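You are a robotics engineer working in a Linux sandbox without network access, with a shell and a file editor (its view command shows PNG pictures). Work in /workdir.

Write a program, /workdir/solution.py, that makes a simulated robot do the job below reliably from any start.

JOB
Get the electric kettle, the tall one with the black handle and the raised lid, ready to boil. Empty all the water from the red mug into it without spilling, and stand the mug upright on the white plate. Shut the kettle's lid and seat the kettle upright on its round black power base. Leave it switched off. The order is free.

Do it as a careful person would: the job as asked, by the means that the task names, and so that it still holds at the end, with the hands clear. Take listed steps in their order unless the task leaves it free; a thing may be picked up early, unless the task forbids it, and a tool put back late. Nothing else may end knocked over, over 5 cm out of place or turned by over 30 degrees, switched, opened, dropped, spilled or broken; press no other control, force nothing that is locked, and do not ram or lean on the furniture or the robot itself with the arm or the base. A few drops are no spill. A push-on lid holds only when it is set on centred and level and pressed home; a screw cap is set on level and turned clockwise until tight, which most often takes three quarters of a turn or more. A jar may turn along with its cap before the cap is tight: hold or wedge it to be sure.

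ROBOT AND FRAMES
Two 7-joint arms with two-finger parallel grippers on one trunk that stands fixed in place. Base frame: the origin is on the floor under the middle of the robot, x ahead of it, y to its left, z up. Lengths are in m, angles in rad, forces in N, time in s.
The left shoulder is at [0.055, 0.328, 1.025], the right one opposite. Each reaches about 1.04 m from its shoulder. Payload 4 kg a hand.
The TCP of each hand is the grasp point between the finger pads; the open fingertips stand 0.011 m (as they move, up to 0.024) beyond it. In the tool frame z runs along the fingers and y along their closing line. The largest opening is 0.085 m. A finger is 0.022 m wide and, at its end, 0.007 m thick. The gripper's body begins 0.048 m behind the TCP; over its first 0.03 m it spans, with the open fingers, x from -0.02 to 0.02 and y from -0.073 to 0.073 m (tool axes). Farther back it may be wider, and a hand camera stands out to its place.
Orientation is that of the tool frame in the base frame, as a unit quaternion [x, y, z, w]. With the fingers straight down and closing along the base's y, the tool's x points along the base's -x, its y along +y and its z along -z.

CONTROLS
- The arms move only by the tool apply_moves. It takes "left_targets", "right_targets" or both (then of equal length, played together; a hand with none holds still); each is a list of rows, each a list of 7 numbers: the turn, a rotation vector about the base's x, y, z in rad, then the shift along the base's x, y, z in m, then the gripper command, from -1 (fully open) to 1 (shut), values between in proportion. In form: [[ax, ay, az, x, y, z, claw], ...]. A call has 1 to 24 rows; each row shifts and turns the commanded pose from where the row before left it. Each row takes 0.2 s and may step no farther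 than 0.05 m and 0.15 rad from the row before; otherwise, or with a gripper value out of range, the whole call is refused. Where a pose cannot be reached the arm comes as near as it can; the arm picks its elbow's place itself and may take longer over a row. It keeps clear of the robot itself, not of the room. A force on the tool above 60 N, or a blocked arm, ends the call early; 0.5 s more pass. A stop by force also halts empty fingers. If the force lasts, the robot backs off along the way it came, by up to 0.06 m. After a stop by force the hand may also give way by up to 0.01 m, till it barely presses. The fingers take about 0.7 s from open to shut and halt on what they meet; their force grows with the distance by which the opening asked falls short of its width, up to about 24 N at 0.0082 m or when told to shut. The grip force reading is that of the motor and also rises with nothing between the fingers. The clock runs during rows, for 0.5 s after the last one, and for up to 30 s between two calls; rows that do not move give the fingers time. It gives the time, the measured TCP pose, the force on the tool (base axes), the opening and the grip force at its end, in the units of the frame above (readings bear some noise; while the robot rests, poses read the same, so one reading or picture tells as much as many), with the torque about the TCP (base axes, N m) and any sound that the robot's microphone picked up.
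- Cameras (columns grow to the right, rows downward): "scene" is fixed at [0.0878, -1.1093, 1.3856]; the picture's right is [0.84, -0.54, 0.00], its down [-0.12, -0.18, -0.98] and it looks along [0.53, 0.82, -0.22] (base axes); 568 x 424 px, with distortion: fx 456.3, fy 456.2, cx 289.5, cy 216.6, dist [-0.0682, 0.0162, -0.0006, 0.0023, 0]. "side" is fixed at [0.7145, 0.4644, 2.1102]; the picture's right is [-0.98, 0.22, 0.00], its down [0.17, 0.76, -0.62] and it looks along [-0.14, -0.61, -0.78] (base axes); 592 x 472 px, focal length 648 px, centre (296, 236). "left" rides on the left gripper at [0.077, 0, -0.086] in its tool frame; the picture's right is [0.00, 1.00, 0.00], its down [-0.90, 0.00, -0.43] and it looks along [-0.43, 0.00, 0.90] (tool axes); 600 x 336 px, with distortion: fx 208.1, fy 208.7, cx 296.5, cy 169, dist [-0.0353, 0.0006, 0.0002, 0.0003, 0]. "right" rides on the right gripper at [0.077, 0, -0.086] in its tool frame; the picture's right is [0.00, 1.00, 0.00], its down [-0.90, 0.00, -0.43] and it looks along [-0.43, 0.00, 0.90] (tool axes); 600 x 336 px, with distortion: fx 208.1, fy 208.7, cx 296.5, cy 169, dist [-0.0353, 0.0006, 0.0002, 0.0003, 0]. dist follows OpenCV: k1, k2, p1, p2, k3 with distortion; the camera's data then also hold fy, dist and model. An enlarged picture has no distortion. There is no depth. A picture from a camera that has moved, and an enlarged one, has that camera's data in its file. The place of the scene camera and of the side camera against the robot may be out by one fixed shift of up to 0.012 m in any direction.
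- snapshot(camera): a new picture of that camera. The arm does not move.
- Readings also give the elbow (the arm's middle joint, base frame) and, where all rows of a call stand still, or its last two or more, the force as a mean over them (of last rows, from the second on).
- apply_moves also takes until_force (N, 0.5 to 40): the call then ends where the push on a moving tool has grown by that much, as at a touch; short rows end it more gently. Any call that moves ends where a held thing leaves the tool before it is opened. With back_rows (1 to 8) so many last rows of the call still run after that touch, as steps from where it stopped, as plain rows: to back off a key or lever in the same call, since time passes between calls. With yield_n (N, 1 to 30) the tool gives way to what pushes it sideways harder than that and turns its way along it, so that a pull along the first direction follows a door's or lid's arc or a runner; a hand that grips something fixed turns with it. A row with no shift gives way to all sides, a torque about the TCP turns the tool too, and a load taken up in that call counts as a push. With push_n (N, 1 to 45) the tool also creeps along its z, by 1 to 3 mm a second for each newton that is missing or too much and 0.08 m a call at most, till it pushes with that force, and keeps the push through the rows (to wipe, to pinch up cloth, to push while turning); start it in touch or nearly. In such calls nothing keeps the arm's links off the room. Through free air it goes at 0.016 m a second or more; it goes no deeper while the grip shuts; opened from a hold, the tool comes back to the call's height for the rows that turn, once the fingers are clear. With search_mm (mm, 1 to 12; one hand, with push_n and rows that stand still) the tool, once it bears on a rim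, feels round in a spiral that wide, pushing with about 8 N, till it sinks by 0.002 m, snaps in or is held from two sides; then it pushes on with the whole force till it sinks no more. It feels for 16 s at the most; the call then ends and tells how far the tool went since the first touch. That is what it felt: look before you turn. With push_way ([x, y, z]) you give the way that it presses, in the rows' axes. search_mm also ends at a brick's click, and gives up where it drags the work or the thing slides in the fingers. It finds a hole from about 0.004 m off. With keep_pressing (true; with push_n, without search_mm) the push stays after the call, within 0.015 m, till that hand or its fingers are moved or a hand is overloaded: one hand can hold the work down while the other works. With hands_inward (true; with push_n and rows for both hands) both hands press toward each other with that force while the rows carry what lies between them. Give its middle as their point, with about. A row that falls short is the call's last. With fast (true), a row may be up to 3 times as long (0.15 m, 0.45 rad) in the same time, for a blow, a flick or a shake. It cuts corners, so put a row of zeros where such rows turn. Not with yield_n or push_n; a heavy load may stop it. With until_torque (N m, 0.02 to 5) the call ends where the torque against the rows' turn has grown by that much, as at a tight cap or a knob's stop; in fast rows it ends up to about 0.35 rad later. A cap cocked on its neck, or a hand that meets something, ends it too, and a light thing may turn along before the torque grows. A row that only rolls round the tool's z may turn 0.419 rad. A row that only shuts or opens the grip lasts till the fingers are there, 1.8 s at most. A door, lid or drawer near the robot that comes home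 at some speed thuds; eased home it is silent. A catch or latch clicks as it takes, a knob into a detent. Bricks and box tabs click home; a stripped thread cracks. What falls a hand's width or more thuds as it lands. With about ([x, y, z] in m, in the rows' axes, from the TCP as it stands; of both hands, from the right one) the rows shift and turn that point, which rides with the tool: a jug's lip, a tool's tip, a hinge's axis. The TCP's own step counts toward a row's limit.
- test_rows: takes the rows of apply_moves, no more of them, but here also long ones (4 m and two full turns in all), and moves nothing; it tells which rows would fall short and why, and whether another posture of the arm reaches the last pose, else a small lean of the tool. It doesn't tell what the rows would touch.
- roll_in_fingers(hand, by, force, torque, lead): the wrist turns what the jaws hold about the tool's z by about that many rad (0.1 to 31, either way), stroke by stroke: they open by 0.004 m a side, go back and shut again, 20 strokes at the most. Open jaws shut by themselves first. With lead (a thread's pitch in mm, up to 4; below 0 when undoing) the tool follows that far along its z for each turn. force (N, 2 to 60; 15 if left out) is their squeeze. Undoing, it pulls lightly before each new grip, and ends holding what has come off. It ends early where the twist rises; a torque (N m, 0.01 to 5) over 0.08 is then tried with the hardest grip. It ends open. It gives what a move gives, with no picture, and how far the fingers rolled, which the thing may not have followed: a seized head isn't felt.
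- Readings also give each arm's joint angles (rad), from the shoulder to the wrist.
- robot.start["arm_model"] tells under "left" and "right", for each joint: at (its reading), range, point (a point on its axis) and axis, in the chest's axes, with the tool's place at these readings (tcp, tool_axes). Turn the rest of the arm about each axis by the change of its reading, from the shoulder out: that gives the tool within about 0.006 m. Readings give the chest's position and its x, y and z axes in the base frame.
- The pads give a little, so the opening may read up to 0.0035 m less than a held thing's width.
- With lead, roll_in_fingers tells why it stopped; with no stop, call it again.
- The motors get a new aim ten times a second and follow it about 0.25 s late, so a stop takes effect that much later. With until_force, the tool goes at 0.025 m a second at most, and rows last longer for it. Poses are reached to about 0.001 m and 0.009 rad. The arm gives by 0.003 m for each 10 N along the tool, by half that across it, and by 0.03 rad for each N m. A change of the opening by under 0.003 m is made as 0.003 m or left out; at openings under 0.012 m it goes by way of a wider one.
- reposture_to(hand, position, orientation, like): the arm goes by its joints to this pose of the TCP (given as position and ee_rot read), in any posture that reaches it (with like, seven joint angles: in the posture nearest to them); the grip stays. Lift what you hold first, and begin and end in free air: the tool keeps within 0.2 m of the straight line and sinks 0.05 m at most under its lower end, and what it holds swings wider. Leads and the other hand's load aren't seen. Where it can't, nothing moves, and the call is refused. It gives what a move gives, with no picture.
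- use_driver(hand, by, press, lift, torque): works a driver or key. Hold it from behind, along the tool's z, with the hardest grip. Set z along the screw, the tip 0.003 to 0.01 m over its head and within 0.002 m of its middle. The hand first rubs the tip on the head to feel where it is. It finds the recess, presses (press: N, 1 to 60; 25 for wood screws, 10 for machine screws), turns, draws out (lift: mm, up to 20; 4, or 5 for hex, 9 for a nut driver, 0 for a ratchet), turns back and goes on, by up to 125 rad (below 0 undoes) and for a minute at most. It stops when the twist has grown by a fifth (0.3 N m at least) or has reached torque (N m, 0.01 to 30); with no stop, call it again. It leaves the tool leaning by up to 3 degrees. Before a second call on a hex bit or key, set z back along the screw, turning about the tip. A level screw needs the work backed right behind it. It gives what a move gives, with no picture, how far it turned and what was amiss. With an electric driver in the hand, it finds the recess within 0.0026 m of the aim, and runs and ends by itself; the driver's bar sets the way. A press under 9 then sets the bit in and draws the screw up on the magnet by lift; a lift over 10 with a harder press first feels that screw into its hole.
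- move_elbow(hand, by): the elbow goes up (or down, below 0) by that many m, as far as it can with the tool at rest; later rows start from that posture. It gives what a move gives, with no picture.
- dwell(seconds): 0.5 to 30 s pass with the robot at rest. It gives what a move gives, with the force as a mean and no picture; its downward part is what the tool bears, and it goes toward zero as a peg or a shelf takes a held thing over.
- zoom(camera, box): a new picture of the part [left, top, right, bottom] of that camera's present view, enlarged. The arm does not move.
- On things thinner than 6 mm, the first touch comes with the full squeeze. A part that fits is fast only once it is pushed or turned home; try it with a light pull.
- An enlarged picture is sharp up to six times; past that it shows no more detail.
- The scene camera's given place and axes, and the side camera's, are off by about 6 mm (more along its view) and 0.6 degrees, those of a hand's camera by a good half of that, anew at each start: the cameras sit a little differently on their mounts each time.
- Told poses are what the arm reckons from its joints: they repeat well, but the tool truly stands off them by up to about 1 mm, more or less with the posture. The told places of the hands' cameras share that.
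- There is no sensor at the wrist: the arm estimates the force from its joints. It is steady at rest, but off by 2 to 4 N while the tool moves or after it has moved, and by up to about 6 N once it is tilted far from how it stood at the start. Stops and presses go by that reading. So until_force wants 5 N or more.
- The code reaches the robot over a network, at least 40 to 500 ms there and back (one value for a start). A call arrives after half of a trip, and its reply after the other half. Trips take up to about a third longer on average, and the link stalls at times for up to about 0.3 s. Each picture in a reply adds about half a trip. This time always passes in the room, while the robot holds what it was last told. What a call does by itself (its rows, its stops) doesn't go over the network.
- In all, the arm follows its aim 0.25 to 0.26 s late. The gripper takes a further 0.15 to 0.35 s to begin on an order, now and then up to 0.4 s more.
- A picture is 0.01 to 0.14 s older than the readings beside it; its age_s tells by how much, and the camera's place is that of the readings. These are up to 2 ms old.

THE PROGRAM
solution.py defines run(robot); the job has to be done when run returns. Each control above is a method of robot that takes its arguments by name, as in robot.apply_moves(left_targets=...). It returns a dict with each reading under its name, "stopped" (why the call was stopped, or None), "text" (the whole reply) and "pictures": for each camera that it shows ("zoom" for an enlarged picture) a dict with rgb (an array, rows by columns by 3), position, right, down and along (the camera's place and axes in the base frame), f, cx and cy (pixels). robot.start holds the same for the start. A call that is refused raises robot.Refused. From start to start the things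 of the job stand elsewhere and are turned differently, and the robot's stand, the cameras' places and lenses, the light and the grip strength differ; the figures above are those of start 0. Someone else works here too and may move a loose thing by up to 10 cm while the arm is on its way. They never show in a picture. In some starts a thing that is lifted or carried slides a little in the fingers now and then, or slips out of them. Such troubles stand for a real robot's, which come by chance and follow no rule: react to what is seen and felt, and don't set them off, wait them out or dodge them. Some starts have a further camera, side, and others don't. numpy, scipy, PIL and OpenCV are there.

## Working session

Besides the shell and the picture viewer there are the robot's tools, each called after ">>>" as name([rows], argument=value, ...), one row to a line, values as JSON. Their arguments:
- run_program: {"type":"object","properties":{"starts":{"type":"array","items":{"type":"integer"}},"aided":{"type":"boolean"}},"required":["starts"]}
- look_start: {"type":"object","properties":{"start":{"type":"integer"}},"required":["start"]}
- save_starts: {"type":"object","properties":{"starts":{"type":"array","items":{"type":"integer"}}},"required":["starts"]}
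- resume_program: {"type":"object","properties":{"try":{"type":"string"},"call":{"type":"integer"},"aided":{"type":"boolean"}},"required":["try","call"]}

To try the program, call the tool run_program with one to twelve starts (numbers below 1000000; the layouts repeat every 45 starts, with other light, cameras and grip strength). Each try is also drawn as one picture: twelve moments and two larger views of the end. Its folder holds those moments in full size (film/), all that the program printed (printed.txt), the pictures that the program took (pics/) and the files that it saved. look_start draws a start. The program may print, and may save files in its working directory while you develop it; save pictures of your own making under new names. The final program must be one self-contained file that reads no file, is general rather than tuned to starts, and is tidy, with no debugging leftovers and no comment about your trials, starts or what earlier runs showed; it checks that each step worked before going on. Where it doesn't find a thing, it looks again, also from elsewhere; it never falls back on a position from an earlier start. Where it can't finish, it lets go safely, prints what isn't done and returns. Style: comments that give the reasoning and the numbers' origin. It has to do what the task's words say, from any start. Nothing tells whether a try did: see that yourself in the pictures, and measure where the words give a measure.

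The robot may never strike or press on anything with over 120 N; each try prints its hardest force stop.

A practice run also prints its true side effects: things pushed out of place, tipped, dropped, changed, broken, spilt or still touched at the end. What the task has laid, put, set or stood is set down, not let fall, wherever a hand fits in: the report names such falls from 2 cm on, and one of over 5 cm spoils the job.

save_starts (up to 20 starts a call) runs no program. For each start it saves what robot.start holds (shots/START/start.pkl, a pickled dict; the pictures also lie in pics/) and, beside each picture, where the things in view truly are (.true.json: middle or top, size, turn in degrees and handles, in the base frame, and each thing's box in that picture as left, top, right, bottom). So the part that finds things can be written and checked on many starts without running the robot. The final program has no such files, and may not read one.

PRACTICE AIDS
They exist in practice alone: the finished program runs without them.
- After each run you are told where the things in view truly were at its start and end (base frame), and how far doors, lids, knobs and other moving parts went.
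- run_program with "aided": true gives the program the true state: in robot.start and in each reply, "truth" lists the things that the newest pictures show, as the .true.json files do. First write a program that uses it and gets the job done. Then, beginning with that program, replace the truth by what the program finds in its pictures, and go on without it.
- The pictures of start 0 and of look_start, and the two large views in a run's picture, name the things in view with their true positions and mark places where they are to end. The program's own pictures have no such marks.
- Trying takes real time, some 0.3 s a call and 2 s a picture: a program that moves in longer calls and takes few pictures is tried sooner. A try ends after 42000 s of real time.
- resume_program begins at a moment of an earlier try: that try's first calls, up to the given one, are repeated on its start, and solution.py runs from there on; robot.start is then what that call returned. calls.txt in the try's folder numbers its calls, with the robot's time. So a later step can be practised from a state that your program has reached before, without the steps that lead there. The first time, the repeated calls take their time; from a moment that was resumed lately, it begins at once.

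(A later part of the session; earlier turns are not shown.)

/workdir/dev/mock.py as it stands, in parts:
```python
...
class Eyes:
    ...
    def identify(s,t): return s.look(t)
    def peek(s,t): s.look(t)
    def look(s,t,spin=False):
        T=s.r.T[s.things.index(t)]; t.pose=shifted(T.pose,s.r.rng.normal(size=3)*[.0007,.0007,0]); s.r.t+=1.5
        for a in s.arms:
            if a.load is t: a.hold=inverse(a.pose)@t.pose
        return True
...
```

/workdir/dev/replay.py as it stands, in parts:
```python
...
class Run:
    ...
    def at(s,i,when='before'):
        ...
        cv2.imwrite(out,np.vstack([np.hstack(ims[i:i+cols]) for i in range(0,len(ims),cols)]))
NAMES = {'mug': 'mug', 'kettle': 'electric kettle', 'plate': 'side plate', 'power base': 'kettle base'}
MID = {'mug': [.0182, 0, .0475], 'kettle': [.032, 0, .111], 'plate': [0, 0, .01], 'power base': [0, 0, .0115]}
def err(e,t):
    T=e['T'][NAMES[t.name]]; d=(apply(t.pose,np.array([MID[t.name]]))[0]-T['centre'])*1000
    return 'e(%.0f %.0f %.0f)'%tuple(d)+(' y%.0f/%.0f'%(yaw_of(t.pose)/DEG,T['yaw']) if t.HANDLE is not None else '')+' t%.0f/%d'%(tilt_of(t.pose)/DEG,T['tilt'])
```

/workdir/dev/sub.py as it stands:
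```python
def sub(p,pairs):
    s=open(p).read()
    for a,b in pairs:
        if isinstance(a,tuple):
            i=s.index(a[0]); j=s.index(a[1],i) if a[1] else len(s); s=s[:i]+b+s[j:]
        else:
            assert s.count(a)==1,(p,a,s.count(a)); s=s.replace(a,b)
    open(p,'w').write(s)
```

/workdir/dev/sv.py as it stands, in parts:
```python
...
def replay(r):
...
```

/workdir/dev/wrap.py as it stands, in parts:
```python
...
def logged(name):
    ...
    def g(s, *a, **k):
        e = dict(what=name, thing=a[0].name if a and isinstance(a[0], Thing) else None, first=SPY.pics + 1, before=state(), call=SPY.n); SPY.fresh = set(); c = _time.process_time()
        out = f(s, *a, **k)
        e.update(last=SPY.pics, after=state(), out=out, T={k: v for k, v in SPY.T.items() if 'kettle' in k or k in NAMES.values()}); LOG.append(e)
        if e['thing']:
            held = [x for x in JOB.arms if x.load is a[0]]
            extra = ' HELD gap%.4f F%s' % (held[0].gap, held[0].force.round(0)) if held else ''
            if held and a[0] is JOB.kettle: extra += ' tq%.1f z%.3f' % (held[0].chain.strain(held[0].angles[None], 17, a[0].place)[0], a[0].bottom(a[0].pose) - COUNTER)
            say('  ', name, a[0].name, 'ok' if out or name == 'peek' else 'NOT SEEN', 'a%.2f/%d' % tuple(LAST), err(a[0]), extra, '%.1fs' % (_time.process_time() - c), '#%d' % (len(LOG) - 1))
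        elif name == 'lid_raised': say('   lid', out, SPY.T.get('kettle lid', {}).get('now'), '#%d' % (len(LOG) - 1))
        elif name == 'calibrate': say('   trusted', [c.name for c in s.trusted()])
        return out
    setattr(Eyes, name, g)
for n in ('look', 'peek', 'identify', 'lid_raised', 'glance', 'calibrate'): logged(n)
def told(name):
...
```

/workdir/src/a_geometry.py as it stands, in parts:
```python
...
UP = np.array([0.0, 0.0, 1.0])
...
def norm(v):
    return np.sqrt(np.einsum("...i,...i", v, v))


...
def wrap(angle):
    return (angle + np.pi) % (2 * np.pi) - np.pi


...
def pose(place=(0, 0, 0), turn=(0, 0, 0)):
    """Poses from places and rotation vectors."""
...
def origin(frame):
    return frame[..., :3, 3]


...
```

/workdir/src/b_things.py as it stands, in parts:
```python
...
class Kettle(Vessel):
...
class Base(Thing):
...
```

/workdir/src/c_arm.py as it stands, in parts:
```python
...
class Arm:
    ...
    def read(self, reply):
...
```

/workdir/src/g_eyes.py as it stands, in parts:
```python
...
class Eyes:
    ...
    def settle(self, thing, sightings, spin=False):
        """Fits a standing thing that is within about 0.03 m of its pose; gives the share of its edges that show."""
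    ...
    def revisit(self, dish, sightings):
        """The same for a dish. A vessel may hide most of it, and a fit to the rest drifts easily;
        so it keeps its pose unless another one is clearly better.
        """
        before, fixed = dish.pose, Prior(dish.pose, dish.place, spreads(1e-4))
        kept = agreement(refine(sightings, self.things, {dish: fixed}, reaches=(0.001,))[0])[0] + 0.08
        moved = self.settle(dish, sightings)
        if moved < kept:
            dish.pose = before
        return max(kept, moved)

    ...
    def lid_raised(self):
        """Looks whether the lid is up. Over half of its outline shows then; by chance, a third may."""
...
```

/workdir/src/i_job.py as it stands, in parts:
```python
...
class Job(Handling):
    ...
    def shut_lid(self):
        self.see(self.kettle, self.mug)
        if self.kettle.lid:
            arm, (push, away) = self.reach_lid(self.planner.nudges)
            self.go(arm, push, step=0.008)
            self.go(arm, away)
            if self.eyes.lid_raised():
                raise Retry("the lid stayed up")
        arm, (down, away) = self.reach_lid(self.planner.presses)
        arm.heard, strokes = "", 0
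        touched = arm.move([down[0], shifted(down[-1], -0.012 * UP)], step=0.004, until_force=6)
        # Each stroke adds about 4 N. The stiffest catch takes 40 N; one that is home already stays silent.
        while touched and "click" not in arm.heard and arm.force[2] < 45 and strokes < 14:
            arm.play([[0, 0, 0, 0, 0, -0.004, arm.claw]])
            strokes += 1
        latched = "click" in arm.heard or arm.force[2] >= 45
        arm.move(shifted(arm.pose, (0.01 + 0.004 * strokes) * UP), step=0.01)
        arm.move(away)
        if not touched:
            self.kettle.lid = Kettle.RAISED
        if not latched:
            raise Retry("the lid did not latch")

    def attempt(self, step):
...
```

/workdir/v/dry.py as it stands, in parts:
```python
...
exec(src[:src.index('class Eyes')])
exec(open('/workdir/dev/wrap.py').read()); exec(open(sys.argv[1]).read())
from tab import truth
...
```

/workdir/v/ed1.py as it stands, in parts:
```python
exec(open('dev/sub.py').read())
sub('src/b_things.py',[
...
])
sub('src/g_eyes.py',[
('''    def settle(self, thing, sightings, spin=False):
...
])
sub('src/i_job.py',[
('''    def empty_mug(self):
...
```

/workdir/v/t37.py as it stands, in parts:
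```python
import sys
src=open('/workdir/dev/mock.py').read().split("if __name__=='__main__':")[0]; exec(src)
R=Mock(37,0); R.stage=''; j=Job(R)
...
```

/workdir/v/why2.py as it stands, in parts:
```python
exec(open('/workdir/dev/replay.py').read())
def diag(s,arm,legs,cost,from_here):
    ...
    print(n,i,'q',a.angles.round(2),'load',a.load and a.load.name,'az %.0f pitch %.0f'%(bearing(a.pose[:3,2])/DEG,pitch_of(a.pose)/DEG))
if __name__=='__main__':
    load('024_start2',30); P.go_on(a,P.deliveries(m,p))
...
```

```bash
cd /workdir && cat > v/ed2.py <<'E'
exec(open('dev/sub.py').read())
sub('src/i_job.py',[
('''        if not touched:
            self.kettle.lid = Kettle.RAISED
        if not latched:
''','''        if not latched:
            self.kettle.lid = Kettle.RAISED  # a nudge does no harm if it is down after all
''')])
sub('dev/wrap.py',[("'look', 'peek', 'identify'","'look', 'identify'"),(" or name == 'peek'",""),
("' tq%.1f z%.3f'","' tq%.2f z%.3f'")])
sub('dev/mock.py',[("    def peek(s,t): s.look(t)\n",""),("tq%.1f","tq%.2f")])
E
python3 v/ed2.py; cat > v/rv.py <<'E'
exec(open('/workdir/dev/replay.py').read())
for n in sys.argv[1:]:
    r=Run(n); cur={}; out={'plate':[],'power base':[]}
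    for i,e in enumerate(r.LOG):
        if e['thing'] not in out: continue
        if e['what']=='identify': cur[e['thing']]=e['after']['things'][e['thing']]; continue
        if e['last']-e['first']>3 or e['last']<e['first']: continue
        e,V=r.at(i); t=r.by[e['thing']]; t.pose=b=cur[t.name]; sh=r.E.revisit(t,[(v,t) for v in V]); cur[t.name]=t.pose
        s='%s%.2f %s'%('' if t.pose is b else 'MOVED ',sh,err(e,t))
        if t.pose is not b or sh<.5 or not out[t.name] or s[5:]!=out[t.name][-1].split(':')[1].replace('MOVED ','')[5:]: out[t.name].append('%d:%s'%(i,s))
    for k,v in out.items(): print(n,k,' | '.join(v))
E
python3 v/rv.py 024_start2 024_start21 024_start14 024_start1 024_start13 024_start28 > v/o1.txt & python3 v/rv.py 024_start8 024_start0 024_start5 024_start34 024_start12 022_start7 022_start20 022_start1 > v/o2.txt; wait; cat v/o1.txt v/o2.txt
```

```text
024_start2 plate 10:1.06 e(-2 -0 0) t0/0
024_start2 power base 11:0.74 e(-2 -1 1) t0/0 | 101:0.59 e(-2 -2 1) t0/0
024_start21 plate 10:1.05 e(1 -3 -0) t0/0
024_start21 power base 11:0.76 e(2 -6 -1) t1/0 | 68:MOVED 0.50 e(3 -3 -1) t1/0 | 81:MOVED 0.65 e(2 -6 -1) t1/0
024_start14 plate 10:1.06 e(-2 2 -0) t0/0
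024_start14 power base 11:0.77 e(-4 2 -1) t0/0
024_start1 plate 10:1.04 e(-1 1 -0) t0/0
024_start1 power base 11:0.73 e(-2 -0 -0) t6/6 | 63:0.70 e(-2 -1 -0) t6/6 | 86:MOVED 0.52 e(0 -4 -3) t4/5 | 103:0.56 e(-2 -3 -4) t4/6 | 111:MOVED 0.57 e(0 -4 -3) t4/4
024_start13 plate 10:1.05 e(-2 0 -0) t0/0
024_start13 power base 11:0.78 e(-2 -0 -1) t5/5 | 78:MOVED 0.58 e(-3 -4 2) t10/0
024_start28 plate 10:1.05 e(-1 -0 0) t0/0
024_start28 power base 11:0.75 e(-2 -1 -0) t2/2 | 72:MOVED 0.72 e(-1 -2 -1) t0/0
024_start8 plate 10:0.99 e(1 -1 0) t0/0
024_start8 power base 11:0.75 e(0 -2 0) t1/0 | 109:0.58 e(1 -3 0) t1/0
024_start0 plate 10:1.05 e(-2 0 0) t0/0
024_start0 power base 11:0.79 e(-3 -0 0) t0/0
024_start5 plate 10:1.07 e(0 -0 -0) t0/0
024_start5 power base 11:0.80 e(-1 0 1) t1/0
024_start34 plate 10:1.05 e(-1 -0 0) t0/0
024_start34 power base 11:0.77 e(-2 -1 0) t1/0
024_start12 plate 10:1.05 e(-0 -1 0) t0/0
024_start12 power base 11:0.80 e(-1 -2 1) t0/0
022_start7 plate 10:1.02 e(0 1 0) t0/0
022_start7 power base 11:0.59 e(-0 1 -1) t9/171 | 71:0.54 e(-0 1 -0) t9/171 | 81:MOVED 0.48 e(-0 1 -0) t5/174 | 95:MOVED 0.48 e(0 -1 0) t10/172 | 105:MOVED 0.50 e(-1 -0 0) t5/174
022_start20 plate 10:1.06 e(-0 2 -0) t0/0
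022_start20 power base 11:0.79 e(-0 2 0) t3/3 | 69:MOVED 0.60 e(-1 2 -0) t1/0
022_start1 plate 10:1.04 e(-1 0 -0) t0/0
022_start1 power base 11:0.74 e(-1 -0 -1) t6/6 | 48:0.73 e(-1 -0 -1) t6/7 | 137:0.69 e(-1 -0 -1) t6/6 | 147:0.61 e(-1 -0 0) t6/6
```

```bash
cd /workdir && cat > v/ed2.py <<'E'
exec(open('dev/sub.py').read())
sub('src/g_eyes.py',[
('''        moved = self.settle(dish, sightings)
''','''        under_kettle = self.kettle.pose @ pose(-Base.FLOOR * UP)
        if dish is self.base and norm(origin(under_kettle) - dish.place) < 0.018:
            dish.pose = under_kettle  # the kettle's weight may have rocked it
        moved = self.settle(dish, sightings)
''')])
E
python3 v/ed2.py; python3 v/rv.py 024_start2 024_start21  024_start1 024_start13 024_start28 > v/o1.txt & python3 v/rv.py 024_start8 024_start0 024_start5  022_start7 022_start20 022_start1 > v/o2.txt; wait; cat v/o1.txt v/o2.txt | grep base
cat > v/lids2.py <<'E'
exec(open('/workdir/dev/replay.py').read())
for d in sorted(glob.glob('/workdir/runs/024_start*')):
    r=Run(os.path.basename(d)); o=[]
    for i,e in enumerate(r.LOG):
        if e['what']=='lid_raised' and len(o)<3:
            e,V=r.at(i); o.append(r.E.lid_raised()==(e['T']['kettle lid']['now']>40))
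    print(o,end='')
E
python3 v/lids2.py; sed -i "s/^if __name__=='__main__':/if __name__=='__main__':/" v/why2.py; python3 v/why2.py | sed 's/np.float64//g'
```

```text
024_start2 power base 11:0.74 e(-2 -1 1) t0/0 | 101:0.59 e(-2 -2 1) t0/0
024_start21 power base 11:0.76 e(2 -6 -1) t1/0 | 68:MOVED 0.50 e(3 -3 -1) t1/0 | 81:MOVED 0.65 e(2 -6 -1) t1/0
024_start1 power base 11:0.73 e(-2 -0 -0) t6/6 | 63:0.70 e(-2 -1 -0) t6/6 | 86:MOVED 0.52 e(0 -4 -3) t4/5 | 103:0.56 e(-2 -3 -4) t4/6 | 111:MOVED 0.55 e(-0 -4 -2) t3/4
024_start13 power base 11:0.78 e(-2 -0 -1) t5/5 | 78:MOVED 0.58 e(-3 -4 2) t9/0 | 82:MOVED 0.64 e(-1 -1 -1) t1/0
024_start28 power base 11:0.75 e(-2 -1 -0) t2/2 | 72:MOVED 0.73 e(-1 -2 -1) t1/0
024_start8 power base 11:0.75 e(0 -2 0) t1/0 | 109:0.58 e(1 -3 0) t1/0
024_start0 power base 11:0.79 e(-3 -0 0) t0/0
024_start5 power base 11:0.80 e(-1 0 1) t1/0
022_start7 power base 11:0.59 e(-0 1 -1) t9/171 | 71:0.54 e(-0 1 -0) t9/171 | 81:MOVED 0.48 e(-0 3 1) t9/174 | 95:MOVED 0.47 e(0 -1 0) t10/172 | 105:MOVED 0.48 e(-1 0 0) t5/174
022_start20 power base 11:0.79 e(-0 2 0) t3/3 | 69:MOVED 0.59 e(-1 2 -0) t1/0
022_start1 power base 11:0.74 e(-1 -0 -1) t6/6 | 48:0.73 e(-1 -0 -1) t6/7 | 137:0.69 e(-1 -0 -1) t6/6 | 147:0.61 e(-1 -0 0) t6/6
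[True, True, True][True, True, True][True, True, True][True, True, True][True, True, True][True, True, True][True, True, True][True, True, True][True, True, True][True, True, True][True, True, True][True, True, True]024_start2 30 q [-2.05 -0.99 -2.08  2.13 -2.09 -0.77  0.56] load mug az -75 pitch 6
 n 288 [288, 113, 74, 0, 0] geom 0 min inf
 plans 0 []
024_start1 22 q [-0.3   0.27  0.08  2.26 -1.51  0.86  2.36] load mug az 44 pitch 35
 n 2160 [2160, 473, 304, 148] geom 13 min 1.6
 followed 3 of 13 died at [0 0 0 0 0 0 0 0 0 0 0 0 0 0 0 0 0 0 0 7 0 2 0 4] [6, 7, 4, 6] slack max 0.24
 plans 3 [(2.8), (3.0), (3.3)]
024_start5 62 q [ 1.09  0.86 -0.02  1.09 -1.71 -1.27  1.68] load kettle az -13 pitch 14
 n 576 [576, 355, 147, 160, 160] geom 141 min 0.3
 followed 127 of 141 died at [  0   0   0   0   0   0   0   0   0   0   1   0   0   0   0   1   2   0   0   1   0   0   0   0   0   0   0   5 131] [4, 6, 9, 1, 8] slack max 0.69
 plans 33 [(6.4), (8.2), (8.2), (9.2)]
024_start8 65 q [-0.71  1.03 -1.03  0.96  2.71 -1.63 -1.92] load kettle az 99 pitch 18
 n 576 [576, 123, 115, 160, 176] geom 109 min 0.6
 followed 84 of 109 died at [ 0  0  0  0  0  0  0  0  0  0  0  0  0  0  3  6 12  0  0  0  0  0  0  0  0  0  0  0 88] [4, 6, 9, 1, 8] slack max 0.34
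 plans 38 [(10.0), (10.3), (10.5), (10.5)]
024_start21 78 q [ 0.24  0.99  0.88  1.24 -1.85 -0.39  0.58] load kettle az -57 pitch 8
 n 576 [576, 278, 144, 144, 144] geom 140 min 0.0
 followed 120 of 140 died at [  0   0   0   0   0   0  10   5   1   1   0   1   0   1   0   0   1   0   0   0   0   0   0   0   0   0   0   0 120] [4, 6, 9, 1, 8] slack max 0.85
 plans 0 []
```

```bash
cd /workdir && wc -l src/*.py && ls dev && cat dev/mk.sh dev/build.sh
```

```text
  167 src/a_geometry.py
  261 src/b_things.py
  226 src/c_arm.py
  331 src/d_plan.py
   84 src/e_camera.py
  137 src/f_fit.py
  240 src/g_eyes.py
  287 src/h_handling.py
  147 src/i_job.py
 1880 total
acc.py
aid.py
aid_eyes.py
build.sh
data.py
det.py
e1.py
e2.py
e3.py
e4.py
e5.py
e6.py
e7.py
e8.py
fing.py
g1.py
g2.py
g3.py
g4.py
g5.py
held.py
lay.py
lib0.py
mk.sh
mock.py
mont.py
pdbg.py
pm.py
ptest.py
ptest2.py
quick.py
replay.py
shape.py
show.py
sub.py
survey_only.py
sv.py
sv2.py
tab.py
util.py
wrap.py
x1.py
#!/bin/bash
cd /workdir; dev/build.sh
(timeout 560 python3 dev/mock.py "$1[::2]" $2 > v/o1.txt 2>&1 & timeout 560 python3 dev/mock.py "$1[1::2]" $2 > v/o2.txt 2>&1; wait); cat v/o1.txt v/o2.txt | cut -c1-${3:-420}
#!/bin/bash
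# usage: build.sh [extra dev files...]   -> solution.py
cd /workdir; cat src/*.py "$@" > solution.py; python3 -m py_compile solution.py
```

```bash
cd /workdir && cat src/i_job.py
```

```text
# ---------------------------------------------------------------- the job

class Job(Handling):
    """The four steps. Each can be begun anew at any point, and ends with a check of its result."""

    def __init__(self, robot):
        super().__init__(robot)
        self.placed = set()  # the vessels that have been seen to stand well

    def deliver(self, thing, dish, aims, done):
        if self.right.load or not done():
            uses = self.planner.deliveries(thing, dish)
            self.pick_up(thing, uses, {thing: aims})
            self.convey(self.right, uses, dish)
            self.set_down(self.right, dish.seat())
            if not done():
                raise Retry(f"the {thing.name} does not stand well on the {dish.name}")

    def mug_in_reach(self):
        """The hand needs about 0.05 m beside the kettle to get at a mug behind it."""
        self.see(self.mug, self.kettle)
        sight = np.array([self.right.chain.shoulder * [1, 1, 0] + COUNTER * UP, self.mug.place])
        return to_polyline(self.kettle.place, sight) > Kettle.RADIUS + 0.045

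    def empty_mug(self):
        arm, mug = self.right, self.mug
        if arm.load is not mug:  # between two things that stand on it, the worktop is sure to go on
            beside_plate = self.plate.place + 0.23 * unit((self.kettle.place - self.plate.place) * [1, 1, 0])
            self.deliver(self.kettle, Spot(beside_plate), [110, -70], self.mug_in_reach)
        # With its handle at these yaws the mug suits the right hand, and the raised lid is out of the way.
        self.pick_up(mug, self.planner.pours, {self.kettle: [110, 60, 160, -30], mug: [-50, 180]})
        tilting = self.convey(arm, self.planner.pours, self.kettle)
        way_back = [*tilting[-2::-1], mug.pose, mug.carried(mug.pose)]
        try:
            # One brisk move: water that runs slowly clings to the mug's wall and drips off its foot.
            self.carry(arm, tilting, step=0.05, turn=0.08)
            if tilt_of(mug.pose) < POUR - 4 * DEG:  # the mug has sagged in the fingers
                self.carry(arm, tilting[-1])
            arm.rest(1.5)
            if tilt_of(mug.pose) < POUR - 8 * DEG:
                raise Retry("the mug was not tipped far enough")
        finally:
            if arm.load:
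                arm.move([frame @ inverse(arm.hold) for frame in way_back if tilt_of(frame) <= tilt_of(mug.pose)],
                         step=0.02, turn=0.09)

    def stands_on(self, thing, dish, offset):
        """Whether a vessel stands level with its dish and this near to its place on it."""
        self.see(thing, dish)
        on_seat = inverse(dish.seat()) @ thing.pose
        # With a foot on the base's rim the kettle leans by 3 degrees; a base that lies on its cord may rock.
        tilt = 2.5 * DEG if dish is self.base and tilt_of(dish.pose) < 1.5 * DEG else 9 * DEG
        slack = 1.5 if thing in self.placed else 1  # so that noise does not undo an earlier verdict
        if norm(origin(on_seat)[:2]) < slack * offset and tilt_of(on_seat) < slack * tilt:
            self.placed.add(thing)
            return True
        return False

    def mug_placed(self):
        return self.stands_on(self.mug, self.plate, 0.03)

    def kettle_seated(self):
        return self.stands_on(self.kettle, self.base, 0.008)

    def place_mug(self):
        self.deliver(self.mug, self.plate, [-50, 180], self.mug_placed)

    def seat_kettle(self):
        self.deliver(self.kettle, self.base, [140, -70], self.kettle_seated)

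    def reach_lid(self, moves):
        """Brings shut fingers to the start of a move at the lid; gives the arm and the legs that remain."""
        def planning():
            plans = moves(self.right)
            if not plans or plans[0].cost > EASY:
                plans = sorted(plans + moves(self.left), key=lambda plan: plan.cost)
            return plans

        plans = self.arranged(planning, {self.kettle: [110, 180, -90]})
        planned = self.kettle.pose
        plan = self.begin(plans)
        self.see(self.kettle)
        self.check_unmoved({self.kettle: planned}, 0.012)
        return plan.arm, [shifted(path, self.kettle.place - origin(planned)) for path in plan.paths[1:]]

    def shut_lid(self):
        self.see(self.kettle, self.mug)
        if self.kettle.lid:
            arm, (push, away) = self.reach_lid(self.planner.nudges)
            self.go(arm, push, step=0.008)
            self.go(arm, away)
            if self.eyes.lid_raised():
                raise Retry("the lid stayed up")
        arm, (down, away) = self.reach_lid(self.planner.presses)
        arm.heard, strokes = "", 0
        touched = arm.move([down[0], shifted(down[-1], -0.012 * UP)], step=0.004, until_force=6)
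        # Each stroke adds about 4 N. The stiffest catch takes 40 N; one that is home already stays silent.
        while touched and "click" not in arm.heard and arm.force[2] < 45 and strokes < 14:
            arm.play([[0, 0, 0, 0, 0, -0.004, arm.claw]])
            strokes += 1
        latched = "click" in arm.heard or arm.force[2] >= 45
        arm.move(shifted(arm.pose, (0.01 + 0.004 * strokes) * UP), step=0.01)
        arm.move(away)
        if not latched:
            self.kettle.lid = Kettle.RAISED  # a nudge does no harm if it is down after all
            raise Retry("the lid did not latch")

    def attempt(self, step):
        self.planner.whim = 0
        for _ in range(12):
            try:
                if self.missing:
                    self.find()
                return step()
            except Retry as trouble:
                reason = str(trouble)
                self.planner.whim += 0 if isinstance(trouble, Changed) else 0.4
                self.recover()
        raise Failed(reason)

    def work(self, open_steps):
        """Does the steps, striking each from the list; then sees that all still holds with the hands clear."""
        for arm in self.arms:
            arm.move(raised(arm, arm.pose), step=0.04)
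        while open_steps:
            self.attempt(open_steps[0])
            del open_steps[0]
        for step in (self.place_mug, self.seat_kettle):
            open_steps.append(step)
            self.post(self.right)
            self.attempt(step)
            open_steps.clear()


def run(robot):
    job = Job(robot)
    open_steps = [job.empty_mug, job.place_mug, job.shut_lid, job.seat_kettle]
    try:
        job.work(open_steps)
        print("Done: mug emptied and on the plate, lid shut, kettle on its base.")
    except (Failed, robot.Refused) as reason:
        print(f"Not done: {', '.join(step.__name__.replace('_', ' ') for step in open_steps)} ({reason}).")
        for arm in job.arms:
            if arm.load:
                job.put_back(arm)
```

```bash
cd /workdir && cat src/a_geometry.py src/b_things.py
```

```text
"""Empty the red mug into the kettle, stand it on the plate, shut the lid and seat the kettle.

The things are found with the hand cameras, by fitting their measured shapes to the pictures.
The right hand does the work; the left one watches, and helps where it reaches better.
Every move is picked from many candidates with a model of the arm and of what stands around.
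Lengths are in m and angles in rad. A pose is a 4 x 4 matrix in the base frame.
"""
from collections import namedtuple
from itertools import product

import cv2
import numpy as np
from scipy.spatial import ConvexHull
from scipy.spatial.distance import cdist
from scipy.spatial.transform import Rotation

DEG = np.pi / 180
UP = np.array([0.0, 0.0, 1.0])
COUNTER = 0.92  # height of the worktop


class Failed(Exception):
    """A step cannot be finished; the message says why."""


# ---------------------------------------------------------------- geometry

def norm(v):
    return np.sqrt(np.einsum("...i,...i", v, v))


def unit(v):
    v = np.asarray(v, float)
    return v / (norm(v)[..., None] + 1e-12)


def wrap(angle):
    return (angle + np.pi) % (2 * np.pi) - np.pi


def heading(azimuth):
    return np.stack([np.cos(azimuth), np.sin(azimuth), np.zeros_like(azimuth)], -1)


def bearing(v):
    return np.arctan2(v[..., 1], v[..., 0])


def pose(place=(0, 0, 0), turn=(0, 0, 0)):
    """Poses from places and rotation vectors."""
    place, turn = np.broadcast_arrays(np.asarray(place, float), np.asarray(turn, float))
    out = np.zeros(place.shape[:-1] + (4, 4))
    matrices = Rotation.from_rotvec(turn.reshape(-1, 3).copy()).as_matrix()
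    out[..., :3, :3] = matrices.reshape(place.shape + (3,))
    out[..., :3, 3] = place
    out[..., 3, 3] = 1
    return out


def standing(place, yaw=0.0):
    return pose(place, np.multiply.outer(yaw, UP))


def aimed(place, azimuth, pitch):
    """The tool pointing along an azimuth and pitched down, with its camera on top."""
    level = pose(turn=np.pi * unit([1, 0, 1]))
    return standing(place, azimuth) @ pose(turn=np.multiply.outer(pitch, [0, 1, 0])) @ level


def origin(frame):
    return frame[..., :3, 3]


def yaw_of(frame):
    return bearing(frame[..., :3, 0])


def tilt_of(frame):
    return np.arccos(np.clip(frame[..., 2, 2], -1, 1))


def inverse(frame):
    return np.linalg.inv(frame)


def apply(frame, points):
    """Points (n x 3) of a frame, or of each of many frames, in the base frame."""
    return points @ np.swapaxes(frame[..., :3, :3], -1, -2) + frame[..., None, :3, 3]


def shifted(frame, by):
    return pose(by) @ frame


def backed(tool, by):
    return tool @ pose([0, 0, -by])


def turned(frame, about, turn):
    about = np.asarray(about, float)
    return pose(about, turn) @ pose(-about) @ frame


def turn_between(first, last):
    change = last[..., :3, :3] @ np.swapaxes(first[..., :3, :3], -1, -2)
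    return Rotation.from_matrix(change.reshape(-1, 3, 3)).as_rotvec().reshape(change.shape[:-1])


def alike(first, last, shift, turn):
    return norm(origin(last) - origin(first)) < shift and norm(turn_between(first, last)) < turn


def line(first, last, steps):
    """Poses on the straight way from first (left out) to last, along a new last list axis."""
    first, last = np.broadcast_arrays(first, last)
    part = np.linspace(0, 1, steps + 1)[1:, None]
    out = pose(turn=turn_between(first, last)[..., None, :] * part) @ first[..., None, :, :]
    out[..., :3, 3] = origin(first)[..., None, :] + (origin(last) - origin(first))[..., None, :] * part
    return out


def route(keys, steps):
    """Straight legs through key poses, the first one included."""
    keys = np.broadcast_arrays(*keys)
    legs = [line(a, b, n) for a, b, n in zip(keys, keys[1:], steps)]
    return np.concatenate([keys[0][..., None, :, :]] + legs, -3)


def choices(*values):
    """All combinations of the values, as one flat array for each."""
    return [grid.ravel() for grid in np.meshgrid(*values, indexing="ij")]


def circle(radius, height, count):
    return radius * heading(np.arange(count) * 2 * np.pi / count) + height * UP


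def resampled(corners, step):
    """Points at even steps along a polyline."""
    run = np.r_[0, np.cumsum(norm(np.diff(corners, axis=0)))]
    at = np.linspace(0, run[-1], int(run[-1] / step) + 2)
    return np.column_stack([np.interp(at, run, column) for column in corners.T])


def spheres(centres, radius):
    centres = np.asarray(centres, float).reshape(-1, 3)
    return np.column_stack([centres, np.full(len(centres), radius)])


def placed_spheres(rows, frame):
    return np.column_stack([apply(frame, rows[:, :3]), rows[:, 3]])


def to_polyline(points, corners):
    nearest = np.inf
    for a, b in zip(corners, corners[1:]):
        along = np.clip((points - a) @ (b - a) / ((b - a) @ (b - a)), 0, 1)
        nearest = np.minimum(nearest, norm(points - a - along[..., None] * (b - a)))
    return nearest


def to_cylinder(points, radius, low, high):
    """Signed distance to a solid cylinder round the z axis."""
    out = np.hypot(points[..., 0], points[..., 1]) - radius
    over = np.maximum(low - points[..., 2], points[..., 2] - high)
    return np.hypot(np.maximum(out, 0), np.maximum(over, 0)) + np.minimum(np.maximum(out, over), 0)


# ---------------------------------------------------------------- edges
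# An edge is a row of numbers: a point, the edge's direction there, a direction that leads out across
# it, its cue, and whether it shows only as part of the thing's outline.

# What the colour does on the way out across an edge, as weights of red, green and blue.
RED, WHITE, DARK, ANY = range(4)
CUES = np.array([[-0.8, 0.4, 0.4], [0, -0.5, -0.5], [1.3, 0.3, -0.6], [0, 0, 0]])
SPACING = 0.005


def edges(points, along, outward, cue, outline):
    return np.column_stack([points, along, outward, np.full((len(points), 2), [cue, outline])])


def ring(radius, height, cue, outline=False):
    outward = circle(1, 0, int(2 * np.pi * radius / SPACING))
    return edges(radius * outward + height * UP, np.cross(UP, outward), outward, cue, outline)


def flanks(wall, eye, cue):
    """The two lines along which a round wall (rows of height and radius) turns away from the eye."""
    z, radius = resampled(wall, SPACING).T
    slope = np.gradient(radius, z)
    half = np.arccos(np.clip((radius + slope * (eye[2] - z)) / norm(eye[:2]), -1, 1))
    seen = (half > 0.3) & (half < np.pi - 0.3)
    z, radius, slope, half = (np.tile(column[seen], 2)[:, None] for column in (z, radius, slope, half))
    outward = heading(bearing(eye) + half[:, 0] * np.repeat([1, -1], seen.sum()))
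    return edges(radius * outward + z * UP, UP + slope * outward, outward, cue, True)


def tube(corners, thick, wide, eye, cue, outline):
    """The two sides of a handle in the x-z plane, whose oval section has these half axes."""
    middle = resampled(corners, SPACING)
    along = unit(np.gradient(middle, axis=0))
    across = unit(np.cross(along, eye - middle))
    scale = np.array([thick, wide, thick])
    offset = scale * unit(scale * across)
    return np.vstack([edges(middle + side * offset, along, side * across, cue, outline) for side in (1, -1)])


def placed(rows, frame):
    turn = frame[:3, :3].T
    return np.column_stack([apply(frame, rows[:, :3]), rows[:, 3:6] @ turn, rows[:, 6:9] @ turn, rows[:, 9:]])


# ---------------------------------------------------------------- the things
# Sizes are measured on enlarged pictures. Each thing's frame lies in the middle of its foot,
# with z up and x toward its handle. REACH is the radius of a ball round its middle that holds all
# of it; AROUND is how much free worktop is counted on beside it.

class Thing:
    HANDLE = None

    def __init__(self):
        self.pose = None

    @property
    def place(self):
        return origin(self.pose)

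    @property
    def middle(self):
        return self.place + self.pose[:3, 2] * self.HEIGHT / 2

    def distance(self, points):
        """Signed distance of points in the base frame to the thing."""
        return self.solid((points - self.place) @ self.pose[:3, :3])


# A handle's bar is gripped at a place, with the TCP a little short of it. The hand comes at a skew to
# either side of the handle's direction, at one of the pitches (the first is best), and is rolled so
# that the inner finger is the upper one (all in degrees). The fingers go in opened to gap and shut to width.
Grip = namedtuple("Grip", "place short skew pitches roll gap width")


class Vessel(Thing):
    """A thing that is carried by its handle.

    FOOT is the radius that it stands on. It weighs WEIGHT (N) when it is set down, sags by about SAG
    in the fingers, and is lifted by RISE at a time, which lets it tip by no more than 10 degrees.
    """

    def sagged(self):
        """Its pose in its own former frame after it has sagged about the grip."""
        return turned(np.eye(4), self.GRIP.place, [0, -self.SAG, 0])

    def bottom(self, frame):
        return origin(frame)[..., 2] - self.FOOT * np.sin(tilt_of(frame))

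    def at_height(self, frame, bottom):
        return shifted(frame, (bottom - self.bottom(frame))[..., None] * UP)

    def landing(self, hanging, rest):
        """How it meets its resting place if it hangs aslant: with the foot's lowest point in place."""
        frame = standing([0, 0, 0], yaw_of(rest) - yaw_of(hanging)) @ hanging
        low = -self.FOOT * unit((inverse(rest) @ frame)[..., 2:3, :3] * [1, 1, 0])
        return shifted(frame, (apply(rest, low) - apply(frame, low))[..., 0, :])


class Mug(Vessel):
    name = "mug"
    RADIUS, HEIGHT, REACH, AROUND, FOOT = 0.039, 0.095, 0.09, 0.09, 0.037
    HANDLE = np.array([[0.041, 0, 0.073], [0.0463, 0, 0.081], [0.053, 0, 0.083], [0.0624, 0, 0.0786],
                       [0.070, 0, 0.068], [0.072, 0, 0.0575], [0.0696, 0, 0.0475], [0.0633, 0, 0.036],
                       [0.056, 0, 0.0265], [0.047, 0, 0.0204], [0.0395, 0, 0.014]])
    GRIP = Grip([0.0695, 0, 0.056], 0.007, 100, [25, 18, 35], 0, 0.024, 0.013)
    MARK = 0.0966, [(0.0385, WHITE)], RED
    WEIGHT, SAG, RISE = 2, 11 * DEG, 0.015

    def carried(self, frame):
        """It is kept level, however it sags in the fingers."""
        return standing(origin(frame), yaw_of(frame))

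    def solid(self, points):
        return np.minimum(to_cylinder(points, self.RADIUS, 0, self.HEIGHT), to_polyline(points, self.HANDLE) - 0.0045)

    def edges(self, eye):
        wall = np.array([[0.007, 0.0381], [0.09, 0.0399]])
        return np.vstack([ring(0.0382, 0.0966, WHITE), ring(0.0381, 0.006, RED, True), flanks(wall, eye, RED),
                          tube(self.HANDLE, 0.0046, 0.0072, eye, RED, True)])

    def hull(self):
        wall = [circle(self.RADIUS - 0.004, z, 14) for z in np.linspace(0.004, self.HEIGHT - 0.004, 5)]
        return np.vstack([spheres(wall, 0.005), spheres(resampled(self.HANDLE, 0.015), 0.007)])


class Kettle(Vessel):
    name = "kettle"
    RADIUS, HEIGHT, REACH, AROUND, FOOT = 0.0675, 0.215, 0.23, 0.12, 0.064
    WALL = np.array([[0.014, 0.067], [0.05, 0.0675], [0.10, 0.0657], [0.165, 0.0603], [0.215, 0.055]])  # z, radius
    HANDLE = np.array([[0.060, 0, 0.207], [0.092, 0, 0.2045], [0.105, 0, 0.197], [0.1124, 0, 0.182],
                       [0.115, 0, 0.073], [0.108, 0, 0.059], [0.096, 0, 0.051], [0.070, 0, 0.0454]])
    # Rolled fingers meet the round bar one above the other, like a fork, and so bear the kettle's
    # leverage. They are kept flat and high in the loop, where it could not slide far down or off them.
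    GRIP = Grip([0.113, 0, 0.157], -0.002, 94, [8, 14, 22], 25, 0.055, 0.038)
    GRIP_TO_TURN = Grip([0.1135, 0, 0.15], 0.003, 94, [40, 30, 50, 20], 0, 0.046, 0.026)
    MARK = 0.215, [(0.0525, DARK), (0.058, WHITE)], DARK
    WEIGHT, SAG, RISE = 17, 4 * DEG, 0.03
    SWITCH = np.array([[0.070, 0, 0.022], [0.108, 0, 0.023]])
    SPOUT = np.array([[-0.052, 0, 0.195], [-0.062, 0, 0.211]])
    HINGE = np.array([0.0595, 0, 0.219])
    KNOB = np.array([-0.016, 0, 0.026])  # its top, from the middle of the lid
    RAISED = 82 * DEG

    def __init__(self):
        super().__init__()
        self.lid = self.RAISED

    def carried(self, frame):
        """It is left to hang as it does: levelling it would only pry the fingers apart."""
        return frame

    def lid_frame(self):
        """The middle of the lid in the kettle's frame; z is the lid's outer side."""
        return pose(self.HINGE, [0, self.lid, 0]) @ pose([-0.057, 0, 0])

    def solid(self, points):
        on_lid = apply(inverse(self.lid_frame()), points)
        dome = 0.009 * np.maximum(1 - (norm(on_lid[..., :2]) / 0.057) ** 2, 0)
        return np.minimum.reduce([
            to_cylinder(points, np.interp(points[..., 2], *self.WALL.T), 0, self.HEIGHT),
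            to_polyline(points, self.HANDLE) - 0.013,
            to_polyline(points, self.SWITCH) - 0.011,
            to_polyline(points, self.SPOUT) - 0.007,
            np.maximum(to_cylinder(on_lid, 0.057, -0.002, dome), -0.047 - on_lid[..., 0]),  # cut off at the spout
            to_cylinder(on_lid - self.KNOB, 0.012, -0.02, 0)])

    def edges(self, eye):
        lid = ring(0.057, 0, ANY)
        return np.vstack([
            ring(0.0538, self.HEIGHT, DARK), ring(0.0565, self.HEIGHT, WHITE),  # the bright rim
            ring(0.0567, 0.201, ANY), ring(0.0607, 0.165, ANY),  # the chrome band
            ring(0.0668, 0.014, ANY), flanks(self.WALL, eye, ANY), tube(self.HANDLE, 0.0098, 0.0164, eye, ANY, False),
            placed(lid[lid[:, 0] > -0.043], self.lid_frame())])

    def hull(self):
        wall = [circle(radius - 0.011, z, 12) for z, radius in self.WALL]
        rest = np.vstack([resampled(self.HANDLE, 0.03), self.SWITCH, self.SPOUT])
        return np.vstack([spheres(wall, 0.013), spheres(rest, 0.013)])


class Plate(Thing):
    name = "plate"
    RADIUS, HEIGHT, REACH, AROUND = 0.1, 0.0208, 0.1, 0.03
    FLOOR = 0.0065
    MARK = 0.0208, [(0.0997, WHITE)], WHITE
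    spot = np.zeros(3)  # where the mug is to stand, from the middle

    def solid(self, points):
        return to_cylinder(points, self.RADIUS, 0, self.HEIGHT)

    def edges(self, eye):
        return ring(0.0997, self.HEIGHT, WHITE)

    def seat(self):
        return standing(self.place + self.spot + self.FLOOR * UP)


class Base(Thing):
    name = "power base"
    RADIUS, HEIGHT, REACH, AROUND = 0.078, 0.023, 0.08, 0.02
    FLOOR = 0.016
    MARK = 0.02, [(0.0774, DARK)], DARK

    def solid(self, points):
        return to_cylinder(points, self.RADIUS, 0, self.HEIGHT)

    def edges(self, eye):
        return np.vstack([ring(0.0774, 0.0226, DARK, True), ring(0.078, 0.002, DARK, True), ring(0.067, 0.0158, ANY)])

    def seat(self):
        return self.pose @ pose(self.FLOOR * UP, [0, 0, -yaw_of(self.pose)])


class Spot(Thing):
    """A free place on the worktop."""
    name = "worktop"

    def __init__(self, place):
        self.pose = standing(place)

    def seat(self):
        return self.pose


class Outline(Thing):
    """Edges that are looked for on their own, and that hide nothing."""

    def solid(self, points):
        return np.ones(points.shape[:-1])


class RaisedLid(Outline):
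    """The part of the raised lid's rim that stands well clear of the kettle."""

    def __init__(self, kettle):
        self.pose = kettle.pose @ kettle.lid_frame()

    def edges(self, eye):
        rim = ring(0.057, 0, ANY)
        return rim[(rim[:, 0] > -0.043) & (rim[:, 0] < 0.03)]


class Fingers(Outline):
    """The light strips on top of a hand's open pads. They show where its camera truly sits."""
    TOP, INNER, OUTER, ROOT = 0.011, 0.0442, 0.0494, -0.0261

    def __init__(self, arm):
        self.pose = arm.pose

    def edges(self, eye):
        parts = []
        for side in (-1, 1):
            for across, outward in ((self.INNER, -side), (self.OUTER, side)):
                points = np.linspace([self.TOP, side * across, self.ROOT + 0.004], [self.TOP, side * across, -0.003], 24)
                parts.append(edges(points, [UP] * 24, [[0, outward, 0]] * 24, WHITE, False))
            points = np.linspace([self.TOP, side * 0.046, self.ROOT], [self.TOP, side * 0.048, self.ROOT], 12)
            parts.append(edges(points, [[0, 1, 0]] * 12, [-UP] * 12, WHITE, False))
        return np.vstack(parts)
```

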